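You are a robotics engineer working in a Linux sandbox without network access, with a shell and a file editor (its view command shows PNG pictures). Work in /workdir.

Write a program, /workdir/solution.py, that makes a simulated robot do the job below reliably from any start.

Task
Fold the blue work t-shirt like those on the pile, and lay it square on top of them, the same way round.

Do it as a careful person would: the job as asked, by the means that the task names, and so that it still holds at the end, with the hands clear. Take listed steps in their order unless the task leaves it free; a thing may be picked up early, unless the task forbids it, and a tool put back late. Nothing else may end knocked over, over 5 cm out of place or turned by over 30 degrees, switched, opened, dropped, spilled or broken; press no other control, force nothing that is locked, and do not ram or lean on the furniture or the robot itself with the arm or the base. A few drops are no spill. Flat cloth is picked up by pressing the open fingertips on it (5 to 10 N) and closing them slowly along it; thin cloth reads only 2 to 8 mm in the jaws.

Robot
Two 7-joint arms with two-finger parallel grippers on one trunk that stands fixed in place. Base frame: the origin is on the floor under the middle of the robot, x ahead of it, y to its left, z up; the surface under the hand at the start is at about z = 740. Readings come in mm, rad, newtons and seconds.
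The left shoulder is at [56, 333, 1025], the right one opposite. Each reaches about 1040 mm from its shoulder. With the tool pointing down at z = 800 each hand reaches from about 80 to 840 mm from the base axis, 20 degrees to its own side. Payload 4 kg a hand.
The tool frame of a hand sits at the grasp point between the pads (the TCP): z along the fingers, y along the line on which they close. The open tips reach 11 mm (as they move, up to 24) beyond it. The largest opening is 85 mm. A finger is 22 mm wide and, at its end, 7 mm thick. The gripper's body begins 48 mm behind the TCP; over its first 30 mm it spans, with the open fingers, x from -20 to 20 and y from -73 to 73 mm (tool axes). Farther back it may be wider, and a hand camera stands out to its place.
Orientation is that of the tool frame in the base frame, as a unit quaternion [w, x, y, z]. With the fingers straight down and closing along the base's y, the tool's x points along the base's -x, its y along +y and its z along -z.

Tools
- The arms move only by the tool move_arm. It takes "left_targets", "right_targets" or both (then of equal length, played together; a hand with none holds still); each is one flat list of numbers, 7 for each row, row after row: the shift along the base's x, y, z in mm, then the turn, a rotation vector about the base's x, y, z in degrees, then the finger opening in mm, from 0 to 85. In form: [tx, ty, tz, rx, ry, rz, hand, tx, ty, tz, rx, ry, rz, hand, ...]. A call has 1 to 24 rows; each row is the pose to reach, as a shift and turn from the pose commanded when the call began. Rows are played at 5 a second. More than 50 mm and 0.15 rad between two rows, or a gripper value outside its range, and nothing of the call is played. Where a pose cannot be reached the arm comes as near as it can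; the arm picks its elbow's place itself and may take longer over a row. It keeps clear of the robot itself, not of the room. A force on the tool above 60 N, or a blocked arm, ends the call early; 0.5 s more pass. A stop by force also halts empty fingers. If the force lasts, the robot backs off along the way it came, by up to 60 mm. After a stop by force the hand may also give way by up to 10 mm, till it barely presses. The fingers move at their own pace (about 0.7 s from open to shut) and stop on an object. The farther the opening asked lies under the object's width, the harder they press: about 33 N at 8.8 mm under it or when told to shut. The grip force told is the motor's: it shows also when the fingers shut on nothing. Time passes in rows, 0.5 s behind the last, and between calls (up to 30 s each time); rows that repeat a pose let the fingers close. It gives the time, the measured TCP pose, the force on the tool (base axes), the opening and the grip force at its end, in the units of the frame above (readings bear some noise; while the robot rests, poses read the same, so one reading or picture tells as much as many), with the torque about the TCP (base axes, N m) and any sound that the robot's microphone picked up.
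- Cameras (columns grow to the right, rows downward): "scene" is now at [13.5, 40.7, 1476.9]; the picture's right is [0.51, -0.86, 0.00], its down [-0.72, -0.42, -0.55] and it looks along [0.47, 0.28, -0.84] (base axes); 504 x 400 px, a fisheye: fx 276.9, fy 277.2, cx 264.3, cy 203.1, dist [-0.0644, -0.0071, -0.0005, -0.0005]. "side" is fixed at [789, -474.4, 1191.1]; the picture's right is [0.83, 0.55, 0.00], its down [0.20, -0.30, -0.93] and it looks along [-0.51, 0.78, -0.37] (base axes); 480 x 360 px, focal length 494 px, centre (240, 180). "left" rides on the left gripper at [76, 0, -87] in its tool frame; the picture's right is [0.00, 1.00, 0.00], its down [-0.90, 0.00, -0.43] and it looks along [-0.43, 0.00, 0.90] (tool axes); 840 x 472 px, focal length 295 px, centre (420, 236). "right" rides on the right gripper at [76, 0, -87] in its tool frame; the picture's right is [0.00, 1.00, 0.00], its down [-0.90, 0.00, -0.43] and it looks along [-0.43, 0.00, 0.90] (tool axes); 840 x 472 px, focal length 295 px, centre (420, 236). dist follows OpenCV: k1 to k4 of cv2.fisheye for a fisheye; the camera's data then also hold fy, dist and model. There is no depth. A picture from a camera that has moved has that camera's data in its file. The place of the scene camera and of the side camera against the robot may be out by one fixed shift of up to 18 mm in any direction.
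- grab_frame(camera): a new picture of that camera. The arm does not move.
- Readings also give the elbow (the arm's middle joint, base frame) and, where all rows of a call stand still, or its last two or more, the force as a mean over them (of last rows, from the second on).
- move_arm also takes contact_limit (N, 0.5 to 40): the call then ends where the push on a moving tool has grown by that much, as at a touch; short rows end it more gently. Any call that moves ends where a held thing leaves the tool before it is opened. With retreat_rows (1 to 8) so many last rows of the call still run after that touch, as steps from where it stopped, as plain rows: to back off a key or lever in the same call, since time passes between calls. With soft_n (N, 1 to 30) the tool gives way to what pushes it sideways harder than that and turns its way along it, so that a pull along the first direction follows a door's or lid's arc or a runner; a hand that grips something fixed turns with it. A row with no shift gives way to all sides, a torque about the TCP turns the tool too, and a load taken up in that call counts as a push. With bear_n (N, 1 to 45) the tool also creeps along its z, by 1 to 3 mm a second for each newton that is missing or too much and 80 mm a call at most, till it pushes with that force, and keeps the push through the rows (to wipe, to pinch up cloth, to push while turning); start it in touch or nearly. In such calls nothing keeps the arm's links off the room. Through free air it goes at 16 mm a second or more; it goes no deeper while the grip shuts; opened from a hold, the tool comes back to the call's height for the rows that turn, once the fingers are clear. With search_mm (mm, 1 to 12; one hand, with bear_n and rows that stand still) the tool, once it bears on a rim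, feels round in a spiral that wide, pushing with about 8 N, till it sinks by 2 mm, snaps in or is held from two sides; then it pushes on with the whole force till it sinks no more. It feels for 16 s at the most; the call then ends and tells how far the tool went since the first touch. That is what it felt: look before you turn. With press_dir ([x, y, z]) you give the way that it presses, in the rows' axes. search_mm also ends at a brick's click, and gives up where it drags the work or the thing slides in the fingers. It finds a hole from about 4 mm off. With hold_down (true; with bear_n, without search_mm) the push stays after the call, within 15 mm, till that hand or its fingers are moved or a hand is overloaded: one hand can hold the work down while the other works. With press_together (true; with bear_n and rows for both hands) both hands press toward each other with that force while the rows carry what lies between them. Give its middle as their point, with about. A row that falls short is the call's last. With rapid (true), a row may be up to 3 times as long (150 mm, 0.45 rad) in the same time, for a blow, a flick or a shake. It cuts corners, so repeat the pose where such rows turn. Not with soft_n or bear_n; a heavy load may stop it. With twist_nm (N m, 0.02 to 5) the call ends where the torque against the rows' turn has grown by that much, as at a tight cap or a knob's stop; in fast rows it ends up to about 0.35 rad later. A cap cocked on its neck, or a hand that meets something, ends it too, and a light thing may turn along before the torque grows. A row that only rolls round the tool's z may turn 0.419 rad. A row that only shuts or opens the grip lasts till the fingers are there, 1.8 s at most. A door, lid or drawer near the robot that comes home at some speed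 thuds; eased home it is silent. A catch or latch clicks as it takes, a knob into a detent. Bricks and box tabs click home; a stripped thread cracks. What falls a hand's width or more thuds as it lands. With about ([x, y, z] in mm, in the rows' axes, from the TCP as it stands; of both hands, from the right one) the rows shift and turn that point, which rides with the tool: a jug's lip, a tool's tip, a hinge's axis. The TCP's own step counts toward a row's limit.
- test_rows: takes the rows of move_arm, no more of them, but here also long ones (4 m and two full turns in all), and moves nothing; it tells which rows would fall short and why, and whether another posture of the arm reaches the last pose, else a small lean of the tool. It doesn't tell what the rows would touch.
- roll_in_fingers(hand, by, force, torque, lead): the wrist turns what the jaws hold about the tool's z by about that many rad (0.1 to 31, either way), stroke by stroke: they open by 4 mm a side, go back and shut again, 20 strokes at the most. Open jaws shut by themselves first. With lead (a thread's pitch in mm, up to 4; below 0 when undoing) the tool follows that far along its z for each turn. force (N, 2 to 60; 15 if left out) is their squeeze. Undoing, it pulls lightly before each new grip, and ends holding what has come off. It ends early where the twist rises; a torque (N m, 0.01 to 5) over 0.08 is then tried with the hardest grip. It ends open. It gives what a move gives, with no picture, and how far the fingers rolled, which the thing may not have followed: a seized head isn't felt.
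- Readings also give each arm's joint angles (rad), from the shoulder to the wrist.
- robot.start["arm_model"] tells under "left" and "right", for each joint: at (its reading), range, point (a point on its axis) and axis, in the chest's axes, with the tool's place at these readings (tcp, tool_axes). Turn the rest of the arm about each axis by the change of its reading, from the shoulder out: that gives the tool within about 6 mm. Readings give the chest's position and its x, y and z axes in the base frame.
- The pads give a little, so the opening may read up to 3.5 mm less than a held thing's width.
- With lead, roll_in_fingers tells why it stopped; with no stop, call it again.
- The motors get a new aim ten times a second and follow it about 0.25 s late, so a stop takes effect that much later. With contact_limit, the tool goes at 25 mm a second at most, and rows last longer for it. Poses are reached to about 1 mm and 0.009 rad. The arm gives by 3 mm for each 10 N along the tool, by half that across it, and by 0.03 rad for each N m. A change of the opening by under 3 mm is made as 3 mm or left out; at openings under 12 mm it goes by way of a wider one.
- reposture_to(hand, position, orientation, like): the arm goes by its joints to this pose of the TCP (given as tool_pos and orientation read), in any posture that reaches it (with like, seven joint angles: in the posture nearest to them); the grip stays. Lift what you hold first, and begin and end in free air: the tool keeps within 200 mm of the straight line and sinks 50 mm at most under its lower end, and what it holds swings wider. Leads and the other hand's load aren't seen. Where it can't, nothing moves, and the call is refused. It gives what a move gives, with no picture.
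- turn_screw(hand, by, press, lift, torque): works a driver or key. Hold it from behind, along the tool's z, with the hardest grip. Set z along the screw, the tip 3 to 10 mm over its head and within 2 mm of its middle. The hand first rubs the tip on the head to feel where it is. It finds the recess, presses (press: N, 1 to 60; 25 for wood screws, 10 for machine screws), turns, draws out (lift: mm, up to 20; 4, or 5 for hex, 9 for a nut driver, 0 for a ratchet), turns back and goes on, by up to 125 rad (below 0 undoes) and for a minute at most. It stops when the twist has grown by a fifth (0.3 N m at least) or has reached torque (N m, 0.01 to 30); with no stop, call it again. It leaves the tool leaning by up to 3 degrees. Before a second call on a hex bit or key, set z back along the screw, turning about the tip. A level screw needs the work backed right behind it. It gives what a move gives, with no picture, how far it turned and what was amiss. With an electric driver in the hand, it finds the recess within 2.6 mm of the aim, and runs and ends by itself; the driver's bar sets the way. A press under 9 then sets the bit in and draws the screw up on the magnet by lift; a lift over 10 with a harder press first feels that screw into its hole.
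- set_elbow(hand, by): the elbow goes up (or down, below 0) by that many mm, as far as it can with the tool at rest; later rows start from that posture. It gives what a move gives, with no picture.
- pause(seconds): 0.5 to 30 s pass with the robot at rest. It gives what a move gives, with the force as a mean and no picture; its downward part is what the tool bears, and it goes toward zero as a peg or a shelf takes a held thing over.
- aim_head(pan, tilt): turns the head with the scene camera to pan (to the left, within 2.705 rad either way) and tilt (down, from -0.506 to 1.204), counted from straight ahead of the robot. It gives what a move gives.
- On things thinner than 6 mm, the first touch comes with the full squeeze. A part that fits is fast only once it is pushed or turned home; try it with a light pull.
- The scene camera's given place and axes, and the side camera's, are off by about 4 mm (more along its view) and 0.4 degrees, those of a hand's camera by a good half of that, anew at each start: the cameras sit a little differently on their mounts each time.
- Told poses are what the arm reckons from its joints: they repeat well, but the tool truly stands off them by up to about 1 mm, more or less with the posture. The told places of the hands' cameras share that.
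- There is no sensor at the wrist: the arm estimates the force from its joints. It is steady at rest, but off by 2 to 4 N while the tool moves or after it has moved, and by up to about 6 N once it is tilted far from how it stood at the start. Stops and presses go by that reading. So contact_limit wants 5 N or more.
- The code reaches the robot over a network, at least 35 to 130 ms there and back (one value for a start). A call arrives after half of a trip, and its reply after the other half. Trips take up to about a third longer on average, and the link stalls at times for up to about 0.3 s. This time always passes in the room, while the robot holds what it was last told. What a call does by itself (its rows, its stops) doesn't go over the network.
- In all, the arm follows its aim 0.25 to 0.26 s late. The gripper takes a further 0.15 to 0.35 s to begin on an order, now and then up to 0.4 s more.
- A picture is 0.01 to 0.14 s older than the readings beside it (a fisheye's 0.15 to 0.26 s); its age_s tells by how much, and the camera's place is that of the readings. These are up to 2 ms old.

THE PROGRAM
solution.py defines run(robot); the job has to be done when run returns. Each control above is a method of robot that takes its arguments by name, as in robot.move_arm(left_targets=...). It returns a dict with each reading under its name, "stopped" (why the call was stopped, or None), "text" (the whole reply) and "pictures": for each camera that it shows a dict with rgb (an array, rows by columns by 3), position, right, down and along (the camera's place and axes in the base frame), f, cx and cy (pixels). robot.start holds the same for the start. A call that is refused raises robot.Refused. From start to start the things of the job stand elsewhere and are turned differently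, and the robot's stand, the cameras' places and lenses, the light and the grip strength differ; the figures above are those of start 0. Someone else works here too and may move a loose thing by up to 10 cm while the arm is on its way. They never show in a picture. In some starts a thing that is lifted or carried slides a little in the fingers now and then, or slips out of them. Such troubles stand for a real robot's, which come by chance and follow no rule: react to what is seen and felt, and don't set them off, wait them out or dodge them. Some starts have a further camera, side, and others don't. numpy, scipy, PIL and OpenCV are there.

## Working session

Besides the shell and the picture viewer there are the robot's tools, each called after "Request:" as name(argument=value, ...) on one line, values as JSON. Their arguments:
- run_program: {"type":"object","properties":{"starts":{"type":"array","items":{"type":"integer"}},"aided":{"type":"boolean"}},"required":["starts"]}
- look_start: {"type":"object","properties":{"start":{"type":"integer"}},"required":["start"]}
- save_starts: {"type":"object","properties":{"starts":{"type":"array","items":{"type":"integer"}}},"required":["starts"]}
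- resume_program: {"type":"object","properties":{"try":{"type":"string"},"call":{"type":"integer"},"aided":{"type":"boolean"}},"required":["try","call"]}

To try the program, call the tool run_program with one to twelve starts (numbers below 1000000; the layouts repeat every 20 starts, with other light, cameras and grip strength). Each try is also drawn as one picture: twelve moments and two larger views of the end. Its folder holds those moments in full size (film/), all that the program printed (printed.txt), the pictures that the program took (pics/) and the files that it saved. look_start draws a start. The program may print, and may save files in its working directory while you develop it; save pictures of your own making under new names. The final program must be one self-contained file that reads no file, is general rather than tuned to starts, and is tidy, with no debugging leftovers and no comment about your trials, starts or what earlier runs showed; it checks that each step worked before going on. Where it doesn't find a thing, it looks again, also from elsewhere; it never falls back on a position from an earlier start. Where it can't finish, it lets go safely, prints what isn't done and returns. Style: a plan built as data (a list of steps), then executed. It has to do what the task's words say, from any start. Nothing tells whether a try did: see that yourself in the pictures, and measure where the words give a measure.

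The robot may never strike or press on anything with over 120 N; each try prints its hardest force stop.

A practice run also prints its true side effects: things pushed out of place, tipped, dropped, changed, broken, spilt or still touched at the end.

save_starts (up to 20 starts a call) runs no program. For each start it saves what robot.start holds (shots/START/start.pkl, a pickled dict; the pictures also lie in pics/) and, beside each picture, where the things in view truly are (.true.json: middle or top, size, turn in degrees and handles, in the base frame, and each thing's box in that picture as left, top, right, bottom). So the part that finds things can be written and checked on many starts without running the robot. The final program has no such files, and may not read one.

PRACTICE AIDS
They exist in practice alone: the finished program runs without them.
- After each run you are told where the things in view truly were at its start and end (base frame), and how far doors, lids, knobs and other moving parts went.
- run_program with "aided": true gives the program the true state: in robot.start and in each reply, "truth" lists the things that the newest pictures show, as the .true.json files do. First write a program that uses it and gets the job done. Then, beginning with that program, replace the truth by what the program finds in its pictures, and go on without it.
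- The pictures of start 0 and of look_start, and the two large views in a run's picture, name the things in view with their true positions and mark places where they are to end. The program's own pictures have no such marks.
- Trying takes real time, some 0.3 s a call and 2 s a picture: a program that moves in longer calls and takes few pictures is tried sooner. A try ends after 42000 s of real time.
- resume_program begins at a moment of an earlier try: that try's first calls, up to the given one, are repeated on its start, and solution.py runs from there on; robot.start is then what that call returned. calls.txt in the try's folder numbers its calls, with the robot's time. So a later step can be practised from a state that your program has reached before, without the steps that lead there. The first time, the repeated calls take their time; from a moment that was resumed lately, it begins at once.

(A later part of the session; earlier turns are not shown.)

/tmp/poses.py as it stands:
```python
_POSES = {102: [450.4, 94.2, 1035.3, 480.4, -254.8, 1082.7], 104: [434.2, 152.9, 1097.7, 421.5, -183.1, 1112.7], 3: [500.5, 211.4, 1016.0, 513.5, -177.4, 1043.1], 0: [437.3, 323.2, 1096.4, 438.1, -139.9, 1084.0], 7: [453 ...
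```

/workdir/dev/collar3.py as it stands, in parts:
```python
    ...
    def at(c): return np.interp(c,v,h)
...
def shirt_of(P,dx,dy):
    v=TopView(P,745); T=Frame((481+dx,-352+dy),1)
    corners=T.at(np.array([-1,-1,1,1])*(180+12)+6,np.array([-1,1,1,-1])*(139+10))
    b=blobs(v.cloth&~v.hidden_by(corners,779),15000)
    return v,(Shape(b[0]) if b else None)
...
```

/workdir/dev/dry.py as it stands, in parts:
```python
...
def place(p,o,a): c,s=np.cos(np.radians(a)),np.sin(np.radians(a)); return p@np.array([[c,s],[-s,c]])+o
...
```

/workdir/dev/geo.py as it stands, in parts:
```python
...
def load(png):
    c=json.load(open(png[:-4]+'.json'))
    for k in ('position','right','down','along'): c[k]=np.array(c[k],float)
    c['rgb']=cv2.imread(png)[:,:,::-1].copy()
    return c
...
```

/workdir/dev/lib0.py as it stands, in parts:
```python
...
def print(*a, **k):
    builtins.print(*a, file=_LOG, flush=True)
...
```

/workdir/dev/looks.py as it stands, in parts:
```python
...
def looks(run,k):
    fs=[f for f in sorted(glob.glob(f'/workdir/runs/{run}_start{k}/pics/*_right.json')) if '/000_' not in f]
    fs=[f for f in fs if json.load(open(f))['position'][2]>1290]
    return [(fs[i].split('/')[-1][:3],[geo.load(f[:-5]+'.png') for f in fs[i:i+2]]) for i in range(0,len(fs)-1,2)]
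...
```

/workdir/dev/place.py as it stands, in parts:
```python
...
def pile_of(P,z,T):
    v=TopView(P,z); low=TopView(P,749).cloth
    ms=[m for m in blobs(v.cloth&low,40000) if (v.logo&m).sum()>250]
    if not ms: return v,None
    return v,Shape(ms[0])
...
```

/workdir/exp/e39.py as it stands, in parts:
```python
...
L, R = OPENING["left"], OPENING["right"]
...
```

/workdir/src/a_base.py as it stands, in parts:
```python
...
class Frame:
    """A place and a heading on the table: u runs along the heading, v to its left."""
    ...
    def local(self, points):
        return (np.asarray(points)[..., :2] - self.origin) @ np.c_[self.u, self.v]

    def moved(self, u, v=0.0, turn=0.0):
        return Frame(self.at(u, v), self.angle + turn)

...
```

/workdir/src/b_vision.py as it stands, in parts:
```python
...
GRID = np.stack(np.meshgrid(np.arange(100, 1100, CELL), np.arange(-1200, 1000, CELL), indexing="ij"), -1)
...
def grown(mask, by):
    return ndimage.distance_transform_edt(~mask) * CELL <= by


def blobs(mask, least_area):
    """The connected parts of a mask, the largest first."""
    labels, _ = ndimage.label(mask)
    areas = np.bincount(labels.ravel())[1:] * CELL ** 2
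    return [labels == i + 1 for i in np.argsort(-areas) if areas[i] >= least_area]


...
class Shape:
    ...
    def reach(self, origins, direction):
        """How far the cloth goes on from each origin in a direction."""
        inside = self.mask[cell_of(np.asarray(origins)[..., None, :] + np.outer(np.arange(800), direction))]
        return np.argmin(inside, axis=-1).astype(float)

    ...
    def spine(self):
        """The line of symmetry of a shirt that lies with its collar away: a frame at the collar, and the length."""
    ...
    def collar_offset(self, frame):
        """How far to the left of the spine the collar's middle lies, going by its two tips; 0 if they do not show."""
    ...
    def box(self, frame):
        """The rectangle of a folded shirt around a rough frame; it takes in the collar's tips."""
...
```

View /workdir/v/a.png

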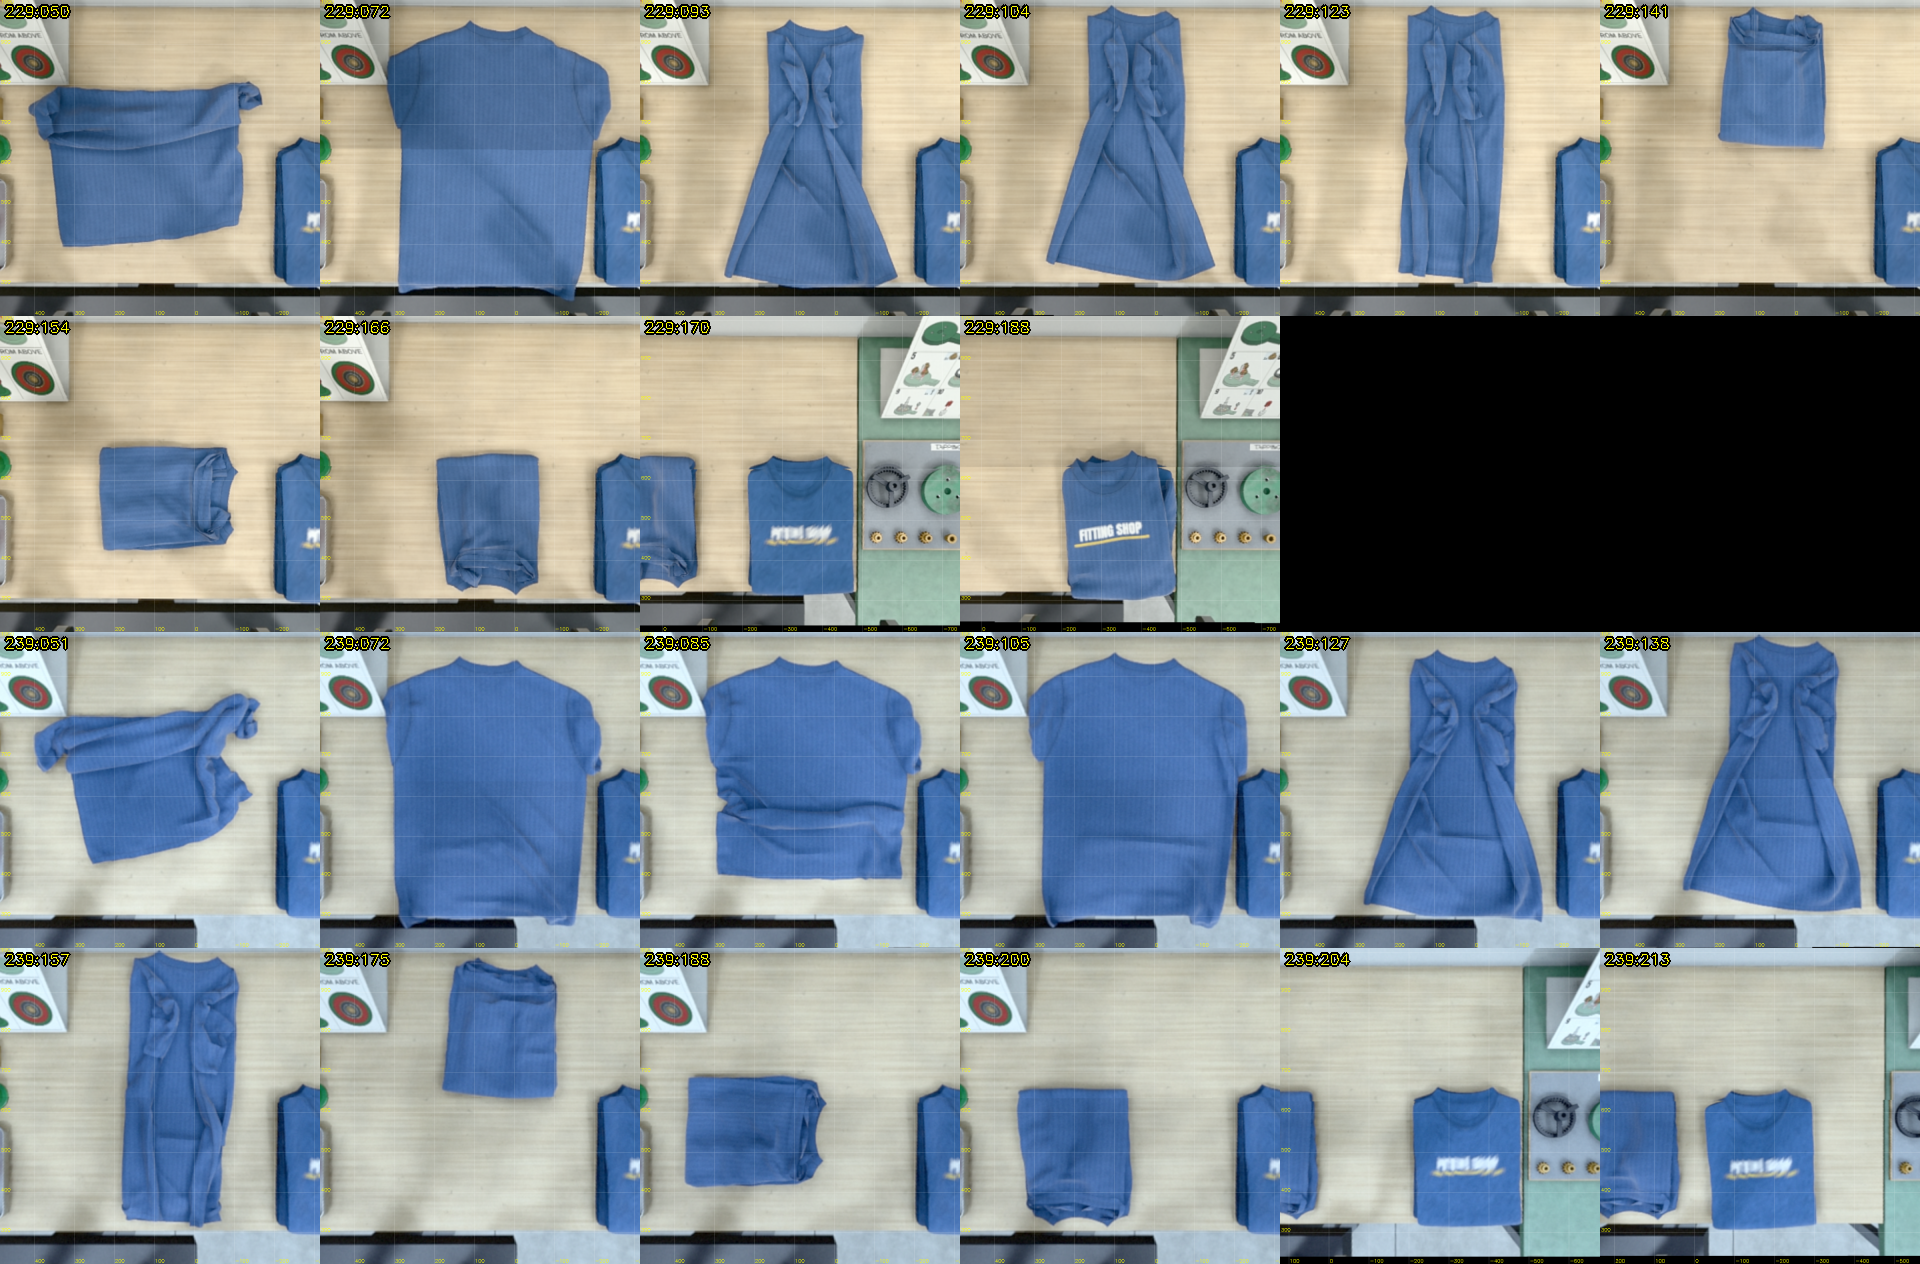

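View /workdir/v/b.png

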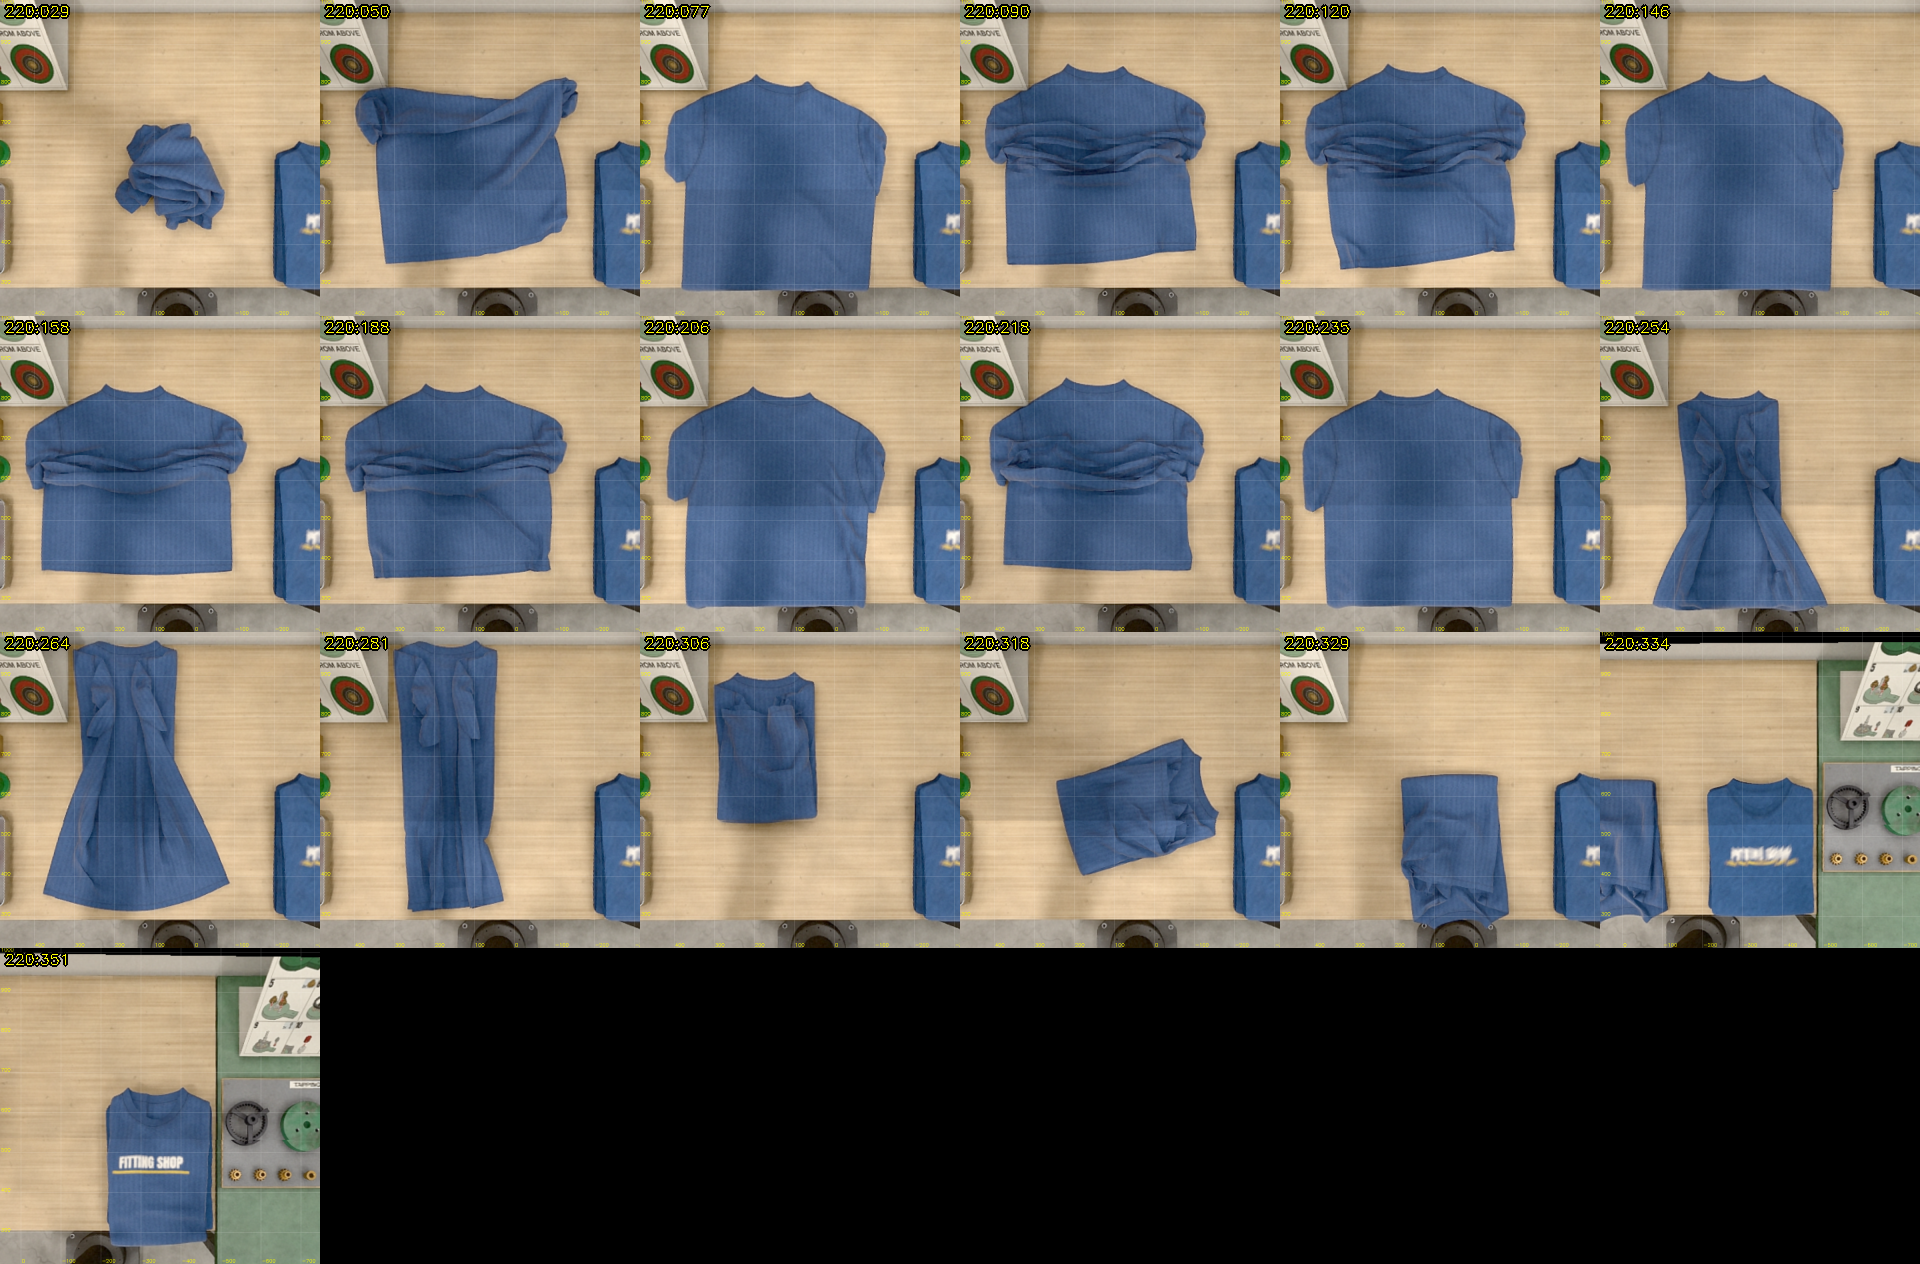

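```bash
cd /workdir; cat dev/collar3.py | head -30; cat dev/place.py; cat > dev/packs.py <<'EOF'
# the folded pack at each look after the half fold
exec(open('/workdir/dev/collar3.py').read().split("if __name__=='__main__':\n  ims")[0])
from multiprocessing import Pool
def one(a):
    r,k=a.split('_'); k=int(k); dx,dy=OFF[k%20]; L=looks(r,k); out=a; S=[]
    for i in range(5,len(L)):
        try: v,s=shirt_of(L[i][1],dx,dy)
        except Exception: break
        S.append(s)
        if s.area<112000 and len(S)>2: break
    f,l=S[-2].spine(); out+=f' strip {l:.0f} collar x {f.origin[0]-dx:.0f} calls {int(L[i][0])-int(L[i-1][0])}'
    for j,h in ((i,f.angle),(i+1,-90),(i+2,-180)):
        v,s=shirt_of(L[j][1],dx,dy); b=s.box(Frame(s.centre,h))
        out+=f' | {b.length:.0f}x{b.width:.0f} a {b.frame.angle-h:+.1f}'
        if j==i: out+=f' top {b.frame.at(b.length/2)[0]-dx:.0f}'
    out+=f' collar off {s.collar_offset(b.frame.moved(b.length/2)):+.0f}'
    F=b.frame; al=np.arange(-100,101,10.)
    out+=' slopes l/r/back '+' '.join('%+.1f'%np.degrees(np.median(e[10:]-e[:-10])/100) for e in (s.reach(F.at(al),F.v),-s.reach(F.at(al),-F.v),s.reach(F.at(0,al),-F.u)))
    return out
with Pool(8) as p:
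    for o in p.imap(one,sys.argv[1:]): print(o,flush=True)
EOF
python3 dev/packs.py $(ls -d runs/052_start* runs/048_start* runs/047_start* | grep -v 218 | sed 's#runs/##; s/_start/_/') 2>&1 | tail -40
```

```text
# usage: collar3.py RUN_k ... : fold edges after fold_sleeves in the frame they were planned in
exec(open('/workdir/dev/looks.py').read().split("if __name__")[0])
def collar(shirt,frame,d=18,cs=(-50,51),ws=(56,72)):
    v=np.arange(-170,171,2.0)
    h=shirt.reach(frame.at(-130,v),frame.u)
    def at(c): return np.interp(c,v,h)
    C,W=np.meshgrid(np.arange(*cs,2.0),np.arange(*ws,2.0))
    sc=sum(np.minimum(2*at(C+s*W)-at(C+s*(W-d))-at(C+s*(W+d)),35)-1000*(at(C+s*(W+d+8))<60) for s in (1,-1))
    i=np.unravel_index(np.argmax(sc),sc.shape)
    c,w=C[i],W[i]
    return c,w,sc[i],[frame.at(-130+at(c+s*w),c+s*w) for s in (1,-1)]
def shirt_of(P,dx,dy):
    v=TopView(P,745); T=Frame((481+dx,-352+dy),1)
    corners=T.at(np.array([-1,-1,1,1])*(180+12)+6,np.array([-1,1,1,-1])*(139+10))
    b=blobs(v.cloth&~v.hidden_by(corners,779),15000)
    return v,(Shape(b[0]) if b else None)
if __name__=='__main__':
  ims=[];lab=[]
  for a in sys.argv[1:]:
    r,k=a.split('_'); k=int(k); dx,dy=OFF[k%20]; L=looks(r,k)
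    for i in range(4,8):
        v,s=shirt_of(L[i][1],dx,dy); f,ln=s.spine()
        if ln>500 and s.area>380*ln: break
    v2,s2=shirt_of(L[i+1][1],dx,dy)
    c,w,sc,tips=collar(s,f); c2,w2,sc2,tips2=collar(s2,f)
    before=[np.round(s.across(f,u,20)) for u in (-160,-220)]
    e=[np.round(s2.across(f,u,20)) for u in (-70,-120,-180,-240)]
    print(a,f'c {c:.0f} (w{w:.0f} s{sc:.0f}) -> {c2:.0f} (w{w2:.0f} s{sc2:.0f}) | before',*before,'| edges',*e,f'| collar off middle {c2-(e[0][0]-e[0][1])/2:.0f}',flush=True)
    cv=Canvas(v2.rgb,520+dx,1010+dx,-300+dy,380+dy,1.0,0.7); cv.line([f.at(0),f.at(-ln)]); cv.mask(s.mask)
    for sd in (1,-1): cv.line([f.at(0,sd*130),f.at(-ln,sd*130)])
# usage: place.py RUN_k ... : the shirt on the pile, against the pile as seen just before
exec(open('/workdir/dev/collar3.py').read().split("if __name__=='__main__':\n  ims")[0])
import re
ims=[];lab=[]
def pile_of(P,z,T):
    v=TopView(P,z); low=TopView(P,749).cloth
    ms=[m for m in blobs(v.cloth&low,40000) if (v.logo&m).sum()>250]
    if not ms: return v,None
    return v,Shape(ms[0])
def bar(v,s):
    r,g,b=np.moveaxis(v.rgb,-1,0); m=blobs((s.depth>15)&(v.warmth>0.12)&v.logo,100)
    if not m: return np.zeros(2),0
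    p=GRID[m[0]]; return p.mean(0),-np.degrees(np.arctan(np.polyfit(p[:,1],p[:,0],1)[0]))
for a in sys.argv[1:]:
    r,k=a.split('_'); k=int(k); dx,dy=OFF[k%20]; L=looks(r,k); T=Frame((481+dx,-352+dy),1)
    n=[int(x[0]) for x in L]; lefts=[int(f.split('/')[-1][:3]) for f in glob.glob(f'/workdir/runs/{r}_start{k}/pics/*_left.json')]
    j=next(i for i in range(len(L)) if n[i]>max(lefts))
    i=min((j-1,j-2),key=lambda i:abs(L[i][1][0]['position'][1]-L[j][1][0]['position'][1]))
    v0,s0=pile_of(L[i][1],769,T); v1,s1=pile_of(L[j][1],790,T)
    b0=s0.box(Frame(GRID[v0.logo&s0.mask].mean(0),0)); F=b0.frame; b1=s1.box(F)
    al=np.arange(-100,101,10.)
    def edges(s): return [s.reach(F.at(al),F.v),s.reach(F.at(al),-F.v),s.reach(F.at(0,al),-F.u)]
    d=[y-x for x,y in zip(edges(s0),edges(s1))]; u0,w0=F.local(s0.points).T; u,w=F.local(s1.points).T
    (c0,a0),(c1,a1)=bar(v0,s0),bar(v1,s1)
    t=''
    if os.path.exists(f'/workdir/runs/{r}_start{k}/log.txt'):
        ls=[l for l in open(f'/workdir/runs/{r}_start{k}/log.txt') if '[lay_on_pile.carry' in l]
        t='lean '+'/'.join(re.findall(r'lean (\d+)',ls[-1]))+' w '+'/'.join(re.findall(r' w ([\d.]+)',ls[-1]))
    print(a,f'pile {b0.length:.0f}x{b0.width:.0f} {F.angle:+.1f} end {b1.length:.0f}x{b1.width:.0f} | beyond: far {u.max()-u0.max():+.0f} near {u0.min()-u.min():+.0f} left {w.max()-w0.max():+.0f} right {w0.min()-w.min():+.0f} | near edge r/l {d[2][:4].mean():+.0f}/{d[2][-4:].mean():+.0f} | bar',np.round(F.local(c1)-F.local(c0)),f'{a1-a0:+.1f}',t,flush=True)
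    o=F.origin; c=Canvas(v1.rgb,o[0]-240,o[0]+240,o[1]-200,o[1]+200,0.8,0.7); c.mask(s0.mask); ims.append(c.im); lab.append(a)
mont(ims,'/workdir/v/m.png',min(len(ims),int(os.environ.get('C',6))),int(os.environ.get('W',330)),lab)
047_180 strip 685 collar x 972 calls 16 | 340x258 a +3.8 top 876 | 345x258 a +2.5 | 346x260 a +2.5 collar off +2 slopes l/r/back +1.1 +0.6 -1.7
047_182 strip 677 collar x 970 calls 18 | 336x262 a +5.0 top 919 | 342x261 a +3.6 | 347x260 a +2.9 collar off +34 slopes l/r/back -1.7 -0.6 +2.9
047_187 strip 673 collar x 963 calls 16 | 328x246 a -0.6 top 912 | 333x248 a -0.8 | 340x244 a +3.1 collar off -2 slopes l/r/back -1.1 -1.1 +1.1
047_191 strip 679 collar x 954 calls 17 | 331x261 a +2.5 top 850 | 337x263 a +1.3 | 333x260 a +16.0 collar off -40 slopes l/r/back +3.4 -2.3 -1.1
047_194 strip 666 collar x 996 calls 15 | 341x248 a +1.1 top 983 | 344x251 a +1.5 | 348x249 a +2.7 collar off -2 slopes l/r/back -2.9 +3.4 +0.0
047_195 strip 686 collar x 984 calls 18 | 331x263 a -1.3 top 859 | 339x264 a +1.9 | 344x262 a +3.1 collar off +4 slopes l/r/back -1.7 +2.3 -0.6
048_201 strip 688 collar x 1004 calls 17 | 341x251 a +1.7 top 892 | 347x256 a +0.6 | 355x252 a +3.6 collar off -2 slopes l/r/back +0.6 +1.7 -2.3
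048_203 strip 680 collar x 1004 calls 26 | 347x264 a -0.2 top 902 | 348x265 a +3.1 | 358x257 a +2.9 collar off -8 slopes l/r/back -1.7 -0.6 +1.7
048_205 strip 675 collar x 989 calls 18 | 345x276 a +1.0 top 983 | 350x281 a +1.7 | 353x276 a +2.3 collar off -24 slopes l/r/back +1.1 +0.0 -1.1
048_206 strip 679 collar x 999 calls 19 | 344x266 a +0.2 top 937 | 346x274 a +1.9 | 352x264 a +1.5 collar off +14 slopes l/r/back +3.4 -1.1 -1.1
048_208 strip 683 collar x 1010 calls 17 | 356x275 a +2.5 top 911 | 361x273 a +4.6 | 364x271 a +3.1 collar off -8 slopes l/r/back -3.4 +1.7 +1.7
048_209 strip 682 collar x 985 calls 16 | 342x269 a +1.5 top 971 | 340x271 a +1.7 | 338x268 a +0.8 collar off +50 slopes l/r/back +0.0 -0.6 +0.6
048_210 strip 684 collar x 1002 calls 17 | 335x246 a +2.9 top 894 | 341x252 a +2.7 | 346x245 a +2.5 collar off +0 slopes l/r/back +0.0 +1.1 -1.1
048_212 strip 688 collar x 995 calls 17 | 337x259 a -0.2 top 884 | 340x263 a +1.7 | 344x254 a +3.4 collar off +12 slopes l/r/back -2.3 +3.4 -1.1
048_213 strip 682 collar x 1001 calls 17 | 332x255 a +3.6 top 886 | 331x263 a +5.0 | 337x252 a +3.8 collar off -42 slopes l/r/back -0.6 +1.7 -1.7
048_216 strip 662 collar x 989 calls 19 | 342x255 a +3.2 top 983 | 348x256 a +2.3 | 347x254 a +1.1 collar off -8 slopes l/r/back -3.4 +3.4 +0.0
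048_217 strip 672 collar x 1001 calls 19 | 333x250 a -0.6 top 903 | 331x250 a +9.9 | 335x246 a +2.7 collar off -4 slopes l/r/back +1.1 -0.6 -0.6
052_220 strip 669 collar x 987 calls 25 | 374x242 a +2.3 top 911 | 373x247 a +17.0 | 381x242 a +3.1 collar off +6 slopes l/r/back +2.9 -2.9 -1.1
052_222 strip 673 collar x 1002 calls 18 | 340x258 a +2.1 top 936 | 344x262 a +1.9 | 348x262 a +1.9 collar off -4 slopes l/r/back +0.6 +0.6 -1.1
052_224 strip 676 collar x 1000 calls 18 | 355x262 a +3.1 top 995 | 355x262 a +0.4 | 359x262 a +1.9 collar off +2 slopes l/r/back +0.0 +1.7 -1.7
052_225 strip 674 collar x 992 calls 17 | 348x265 a +2.9 top 984 | 353x266 a +3.4 | 358x262 a +3.4 collar off -4 slopes l/r/back -1.1 +2.3 -1.1
052_226 strip 683 collar x 1002 calls 19 | 339x272 a +0.2 top 935 | 342x276 a +1.9 | 344x275 a +1.1 collar off +6 slopes l/r/back -4.6 +5.7 -1.1
052_227 strip 683 collar x 999 calls 20 | 343x271 a -1.1 top 935 | 349x276 a +1.1 | 351x272 a +2.7 collar off -8 slopes l/r/back -0.6 +0.6 -0.6
052_229 strip 674 collar x 994 calls 18 | 339x252 a -1.0 top 987 | 343x255 a +1.3 | 350x249 a +2.5 collar off -8 slopes l/r/back -5.2 +4.0 +1.7
052_231 strip 688 collar x 993 calls 30 | 351x255 a +3.4 top 877 | 352x261 a +3.1 | 362x255 a +3.1 collar off -4 slopes l/r/back +0.0 +0.0 -0.6
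052_234 strip 674 collar x 991 calls 18 | 349x274 a +5.0 top 990 | 352x273 a +2.3 | 352x273 a +0.6 collar off -6 slopes l/r/back -4.0 +6.3 -1.7
052_235 strip 657 collar x 979 calls 22 | 344x265 a +3.1 top 878 | 346x268 a +2.3 | 346x276 a +4.0 collar off +4 slopes l/r/back +1.7 +5.2 -6.3
052_238 strip 669 collar x 1002 calls 19 | 343x247 a -0.4 top 993 | 344x251 a +1.1 | 348x248 a +2.3 collar off +8 slopes l/r/back +2.3 +1.1 -3.4
052_239 strip 676 collar x 1000 calls 18 | 345x269 a +1.9 top 982 | 348x271 a -0.4 | 348x266 a +3.6 collar off -4 slopes l/r/back -1.1 +4.6 -4.6
```

```bash
cd /workdir; cat dev/zoom.py; H=330 python3 dev/zoom.py 4 480 052_220:16,17,18,19; python3 - <<'EOF'
import json,glob
for t in json.load(open(glob.glob('/workdir/shots/0/pics/*right*.true.json')[0])) if isinstance(json.load(open(glob.glob('/workdir/shots/0/pics/*right*.true.json')[0])),list) else [json.load(open(glob.glob('/workdir/shots/0/pics/*right*.true.json')[0]))]:
    print(str(t)[:900])
EOF
sed -n 245,280p runs/052_start220/calls.txt | paste - - - -
```

```text
# usage: zoom.py cols width RUN_k:i[,i..] ... : looks around the shirt
exec(open('/workdir/dev/collar3.py').read().split("if __name__=='__main__':\n  ims")[0])
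n,w=int(sys.argv[1]),int(sys.argv[2]); ims=[];lab=[]
for a in sys.argv[3:]:
    a,ii=a.split(':'); r,k=a.split('_'); k=int(k); dx,dy=OFF[k%20]; L=looks(r,k)
    for i in map(int,ii.split(',')):
        v,s=shirt_of(L[i][1],dx,dy); y=round((s.centre[1]-dy)/10)*10; H=int(os.environ.get('H',220))
        c=Canvas(v.rgb,260+dx,1010+dx,y-H+dy,y+H+dy,0.8,0.7)
        ims.append(geo.grid(c.im[:,:,::-1],260,1010,y-H,y+H,0.8)); lab.append(f'{k}:{L[i][0]}')
mont(ims,'/workdir/v/m.png',n,w,lab)
{'time_s': 0.0, 'things': [{'name': 'blue work t-shirt', 'centre': [571.0, 43.0, 777.0], 'corners': [[446.0, -49.0, 751.0], [647.0, -17.0, 798.0], [696.0, 135.0, 742.0], [522.0, 190.0, 741.0]], 'top_z': 848.0, 'own_corners': [[466.0, 22.0, 742.0], [571.0, 77.0, 742.0], [502.0, 172.0, 741.0], [513.0, -3.0, 741.0]], 'lies_open': 0.14, 'neck': [696.0, 124.0, 742.0], 'box': [466, 160, 634, 323]}, {'name': 'folded blue t-shirt', 'centre': [481.0, -352.0, 769.0], 'size': [286.0, 372.0, 20.0], 'yaw': -89.0, 'tilt': 0, 'foot_top_z': [760.0, 779.0], 'box': [115, 36, 375, 292]}, {'name': 'folded blue t-shirt', 'centre': [498.0, -347.0, 749.0], 'size': [286.0, 372.0, 20.0], 'yaw': -91.0, 'tilt': 0, 'foot_top_z': [736.0, 762.0], 'box': [350, 52, 377, 276]}, {'name': 'red towel', 'centre': [482.0, 597.0, 767.0], 'corners': [[415.0, 658.0, 770.0], [409.0, 495.0, 745.0], [587.0, 518.0, 760.0], [577.0, 
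245 489.4 s grab_frame	246 492.5 s reposture_to	247 497.0 s move_arm	248 497.0 s grab_frame
249 497.2 s grab_frame	250 498.6 s move_arm	251 499.7 s move_arm	252 511.0 s move_arm
253 512.9 s move_arm	254 514.3 s move_arm	255 515.2 s move_arm	256 516.2 s move_arm
257 517.3 s move_arm	258 528.7 s move_arm	259 529.8 s move_arm	260 531.2 s move_arm
261 536.8 s move_arm	262 538.3 s move_arm	263 540.4 s move_arm	264 541.7 s move_arm
265 545.9 s move_arm	266 545.9 s grab_frame	267 547.3 s move_arm	268 547.3 s grab_frame
269 551.7 s move_arm	270 551.7 s grab_frame	271 551.9 s grab_frame	272 553.1 s move_arm
273 554.3 s move_arm	274 558.5 s move_arm	275 560.1 s move_arm	276 563.6 s move_arm
277 563.7 s grab_frame	278 565.8 s move_arm	279 565.9 s grab_frame	280 570.4 s move_arm
```

View /workdir/v/m.png

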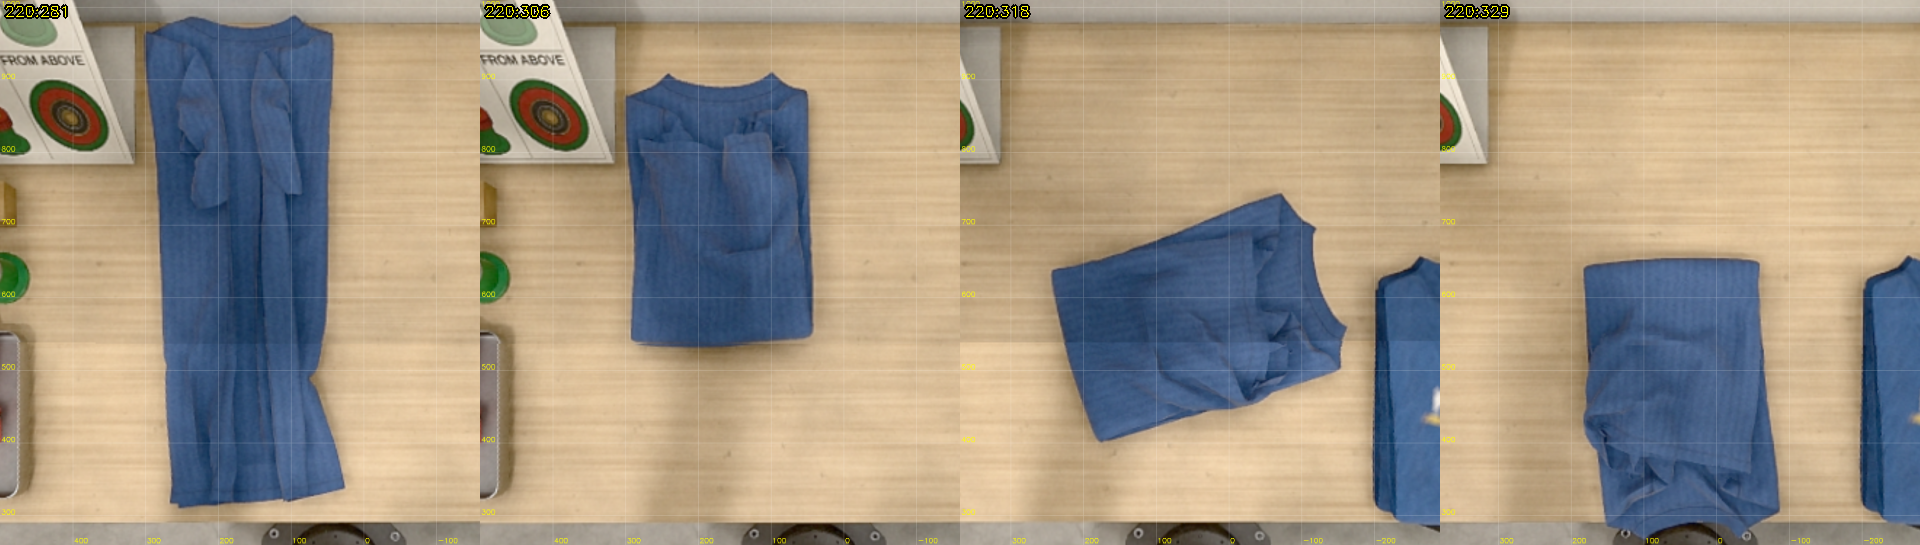

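```bash
cd /workdir; cat > dev/neck.py <<'EOF'
# the collar's place on the pile, from the print, against the truth
exec(open('/workdir/dev/place.py').read().split("for a in sys.argv")[0])
from multiprocessing import Pool
TRUE={'052_225':(540,-445),'052_224':(544,-450),'052_231':(647,-342),'052_234':(546,-445),'052_220':(653,-337),'052_222':(599,-495),'052_229':(544,-413)}
def one(a):
  try:
    r,k=a.split('_'); k=int(k); dx,dy=OFF[k%20]; L=looks(r,k); T=Frame((481+dx,-352+dy),1)
    n=[int(x[0]) for x in L]; lefts=[int(f.split('/')[-1][:3]) for f in glob.glob(f'/workdir/runs/{r}_start{k}/pics/*_left.json')]
    j=next(i for i in range(len(L)) if n[i]>max(lefts))
    i=min((j-1,j-2),key=lambda i:abs(L[i][1][0]['position'][1]-L[j][1][0]['position'][1]))
    v0,s0=pile_of(L[i][1],769,T); v1,s1=pile_of(L[j][1],789,T)
    F=s0.box(Frame(GRID[v0.logo&s0.mask].mean(0),0)).frame
    m=v1.logo&(s1.depth>10); m&=blobs(grown(m,10),0)[0]
    u,w=F.local(GRID[m]).T; sl=np.polyfit(w,u,1)[0]
    t=TRUE.get(a)
    lg=f'/workdir/runs/{r}_start{k}/log.txt'
    if os.path.exists(lg):
        x=open(lg).read().split('step: check how it lies')[1]; t=eval(re.search(r"'neck': (\[.*?\])",x).group(1))[:2]
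    return f"{a} pile {F.angle:+.1f} print u {u.mean():+.0f} v {w.mean():+.0f} span {np.ptp(w):.0f} n {len(u)} tilt {-np.degrees(sl):+.1f} est170 {w.mean()-170*sl:+.0f} est120 {w.mean()-120*sl:+.0f}"+(f" true {F.local(np.array(t))[0]:.0f} {F.local(np.array(t))[1]:+.0f}" if t else "")
  except Exception as e: return a+' '+repr(e)
with Pool(8) as p:
    for o in p.imap(one,sys.argv[1:]): print(o,flush=True)
EOF
python3 dev/neck.py $(ls -d runs/052_start* runs/048_start* runs/047_start* runs/045_start* runs/044_start* | grep -v 218 | sed 's#runs/##; s/_start/_/') 2>&1 | tail -60; cat dev/build.sh; cat src/variants.py
```

```text
044_18 StopIteration()
045_164 pile +1.9 print u -12 v +5 span 191 n 1573 tilt +3.6 est170 +16 est120 +13 true 159 +5
045_167 StopIteration()
045_173 pile +1.1 print u -25 v +23 span 190 n 1662 tilt +4.9 est170 +37 est120 +33 true 156 +28
045_174 pile +2.3 print u -7 v -2 span 188 n 1573 tilt +0.7 est170 +1 est120 -0 true 171 -6
045_175 pile -1.1 print u -5 v +3 span 186 n 1393 tilt +0.7 est170 +5 est120 +5 true 171 +15
045_179 pile +4.0 print u -20 v +11 span 185 n 1475 tilt +3.2 est170 +20 est120 +17 true 154 +8
047_180 pile +1.1 print u +1 v +12 span 192 n 1627 tilt -0.3 est170 +11 est120 +12 true 174 +7
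047_182 pile +0.8 print u -9 v +5 span 192 n 1599 tilt +0.4 est170 +6 est120 +6 true 165 +5
047_187 pile +1.5 print u -16 v +7 span 192 n 1585 tilt -2.1 est170 +1 est120 +3 true 158 -7
047_191 pile +1.3 print u -24 v +2 span 184 n 1529 tilt -2.7 est170 -6 est120 -3 true 157 -10
047_194 pile +2.3 print u -8 v +10 span 188 n 1626 tilt -2.1 est170 +4 est120 +5 true 168 -9
047_195 pile +0.6 print u -13 v +6 span 188 n 1409 tilt -0.9 est170 +4 est120 +4 true 158 -4
048_201 pile +3.1 print u -18 v -1 span 187 n 1428 tilt +0.7 est170 +1 est120 -0
048_203 pile +1.1 print u -10 v +13 span 186 n 1566 tilt -0.6 est170 +11 est120 +12
048_205 pile +1.9 print u -15 v +47 span 193 n 1594 tilt +3.3 est170 +57 est120 +54
048_206 pile +3.6 print u -10 v +10 span 188 n 1521 tilt -2.0 est170 +4 est120 +6
048_208 pile +1.1 print u -3 v +19 span 192 n 1582 tilt +2.0 est170 +25 est120 +23
048_209 pile +1.9 print u -19 v -4 span 188 n 1464 tilt -1.8 est170 -10 est120 -8
048_210 pile +1.9 print u -11 v +11 span 188 n 1517 tilt +0.2 est170 +11 est120 +11
048_212 pile +1.1 print u -7 v +8 span 186 n 1599 tilt -7.4 est170 -14 est120 -8
048_213 pile +1.1 print u -10 v +3 span 188 n 1544 tilt -0.4 est170 +2 est120 +2
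048_216 pile +2.3 print u -13 v +12 span 188 n 1562 tilt +2.1 est170 +18 est120 +16
048_217 pile +0.8 print u -9 v +11 span 188 n 1544 tilt -0.9 est170 +8 est120 +9
052_220 pile +1.1 print u -3 v +23 span 192 n 1613 tilt -1.2 est170 +20 est120 +21 true 180 +5
052_222 pile +0.4 print u -9 v +11 span 186 n 1430 tilt -0.2 est170 +11 est120 +11 true 168 +5
052_224 pile +1.7 print u -10 v +4 span 192 n 1484 tilt -1.1 est170 +1 est120 +2 true 160 -2
052_225 pile +1.5 print u -18 v +4 span 190 n 1545 tilt +2.0 est170 +10 est120 +8 true 162 +1
052_226 pile +3.1 print u -14 v +8 span 187 n 1702 tilt -6.0 est170 -10 est120 -4
052_227 pile +1.5 print u -12 v +21 span 190 n 1638 tilt -0.3 est170 +20 est120 +21
052_229 pile +1.5 print u -16 v +25 span 189 n 1515 tilt +6.1 est170 +43 est120 +38 true 162 +29
052_231 pile +1.1 print u -7 v +15 span 188 n 1710 tilt +0.1 est170 +16 est120 +16 true 168 +4
052_234 pile +1.7 print u -12 v +8 span 188 n 1520 tilt +1.0 est170 +11 est120 +11 true 162 +0
052_235 pile +0.0 print u -12 v -3 span 188 n 1509 tilt -0.8 est170 -5 est120 -5
052_238 pile +1.1 print u -7 v +9 span 186 n 1564 tilt -0.8 est170 +6 est120 +7
052_239 pile +3.1 print u -12 v +14 span 191 n 1462 tilt +5.5 est170 +30 est120 +26
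#!/bin/bash
cd /workdir/src
python3 - > /tmp/poses.py <<'X'
import pickle
exec(open('variants.py').read())
print('_POSES =', {k: [float(x) for h in ('left', 'right') for x in pickle.load(open(f'../shots/{k}/start.pkl', 'rb'))[h + '_tool_pos']] for k in VARIANTS})
X
cat a_base.py b_vision.py c_steps.py variants.py /tmp/poses.py dev_tail.py > ../solution.py
VARIANTS = {102: {}, 104: {}, 3: {}, 0: {}, 7: {}, 115: {}}
```

```bash
cd /workdir; for f in runs/04[4-7]_start*/log.txt; do echo -n "$(dirname $f | sed 's#runs/##'): "; grep -h "\.take_edges\]" $f | awk '{n=$2; s=""; for(i=1;i<=NF;i++) if($i=="w") s=s"/"$(i+1); printf "%s%s ", substr(n,2,6), s}'; echo; done; nproc; for k in 238 239 225 224 235 227 231 234 220 222 229 226; do stat -c "%y $k" runs/052_start$k/film.png; done
```

```text
045_start164: lay_ou/2.8/2.8 fold_i/6.0/6.4 lay_on/7.6/8.4 
045_start167: lay_ou/3.3/3.9 lay_ou/3.9 
045_start173: lay_ou/3.5/3.5 fold_i/5.1/4.0 fold_i/4.0 lay_on/7.7/7.7 
045_start174: lay_ou/2.8/3.6 lay_ou/2.8 lay_ou/2.8/3.2 fold_i/4.0/3.6 fold_i/3.6 lay_on/6.4/7.6 
045_start175: lay_ou/3.6/3.2 lay_ou/3.6 lay_ou/4.0/3.2 fold_i/7.9/4.3 fold_i/4.0 lay_on/8.5/8.8 
045_start179: lay_ou/3.2/3.5 lay_ou/5.9/2.7 lay_ou/3.2 fold_i/8.9/5.7 fold_i/3.2 lay_on/8.1/7.6 
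047_start180: lay_ou/2.3/2.9 lay_ou/48.4 lay_ou/2.3 lay_ou/48.0 lay_ou/2.3 fold_i/3.6/5.6 lay_on/8.1/8.1 
047_start182: lay_ou/3.2/3.2 fold_i/4.4/8.4 fold_i/4.4 lay_on/8.4/8.0 
047_start187: lay_ou/4.3/3.6 lay_ou/4.0 fold_i/3.2/7.2 fold_i/2.3/6.8 fold_i/58.0 fold_i/6.8/5.9 lay_on/9.2/7.9 
047_start191: lay_ou/3.6/3.1 lay_ou/3.1 fold_i/5.2/3.6 fold_i/2.9 lay_on/8.1/7.5 
047_start194: lay_ou/2.4/4.1 lay_ou/48.8 lay_ou/2.7 lay_ou/2.7 lay_ou/2.0/3.6 lay_ou/48.5 lay_ou/0.0 lay_ou/48.5 lay_ou/0.0 lay_ou/47.6 lay_ou/2.4/6.8 lay_ou/6.0 lay_ou/47.9 lay_ou/2.0 lay_ou/47.9 lay_ou/2.0 lay_ou/2.4/4.1 lay_ou/48.5 lay_ou/2.0 lay_ou/48.5 lay_ou/2.0 lay_ou/2.7/4.4 lay_ou/2.7 fold_i/6.8/4.1 lay_on/8.0/7.7 
047_start195: lay_ou/3.6/5.6 lay_ou/3.6/5.3 lay_ou/3.1/8.4 lay_ou/3.1 fold_i/6.4/6.4 fold_i/6.4/6.4 lay_on/7.3/9.5 
2
1970-01-01 00:00:00.000000000 +0000 238
1970-01-01 00:00:00.000000000 +0000 239
1970-01-01 00:00:00.000000000 +0000 225
1970-01-01 00:00:00.000000000 +0000 224
1970-01-01 00:00:00.000000000 +0000 235
1970-01-01 00:00:00.000000000 +0000 227
1970-01-01 00:00:00.000000000 +0000 231
1970-01-01 00:00:00.000000000 +0000 234
1970-01-01 00:00:00.000000000 +0000 220
1970-01-01 00:00:00.000000000 +0000 222
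1970-01-01 00:00:00.000000000 +0000 229
1970-01-01 00:00:00.000000000 +0000 226
```

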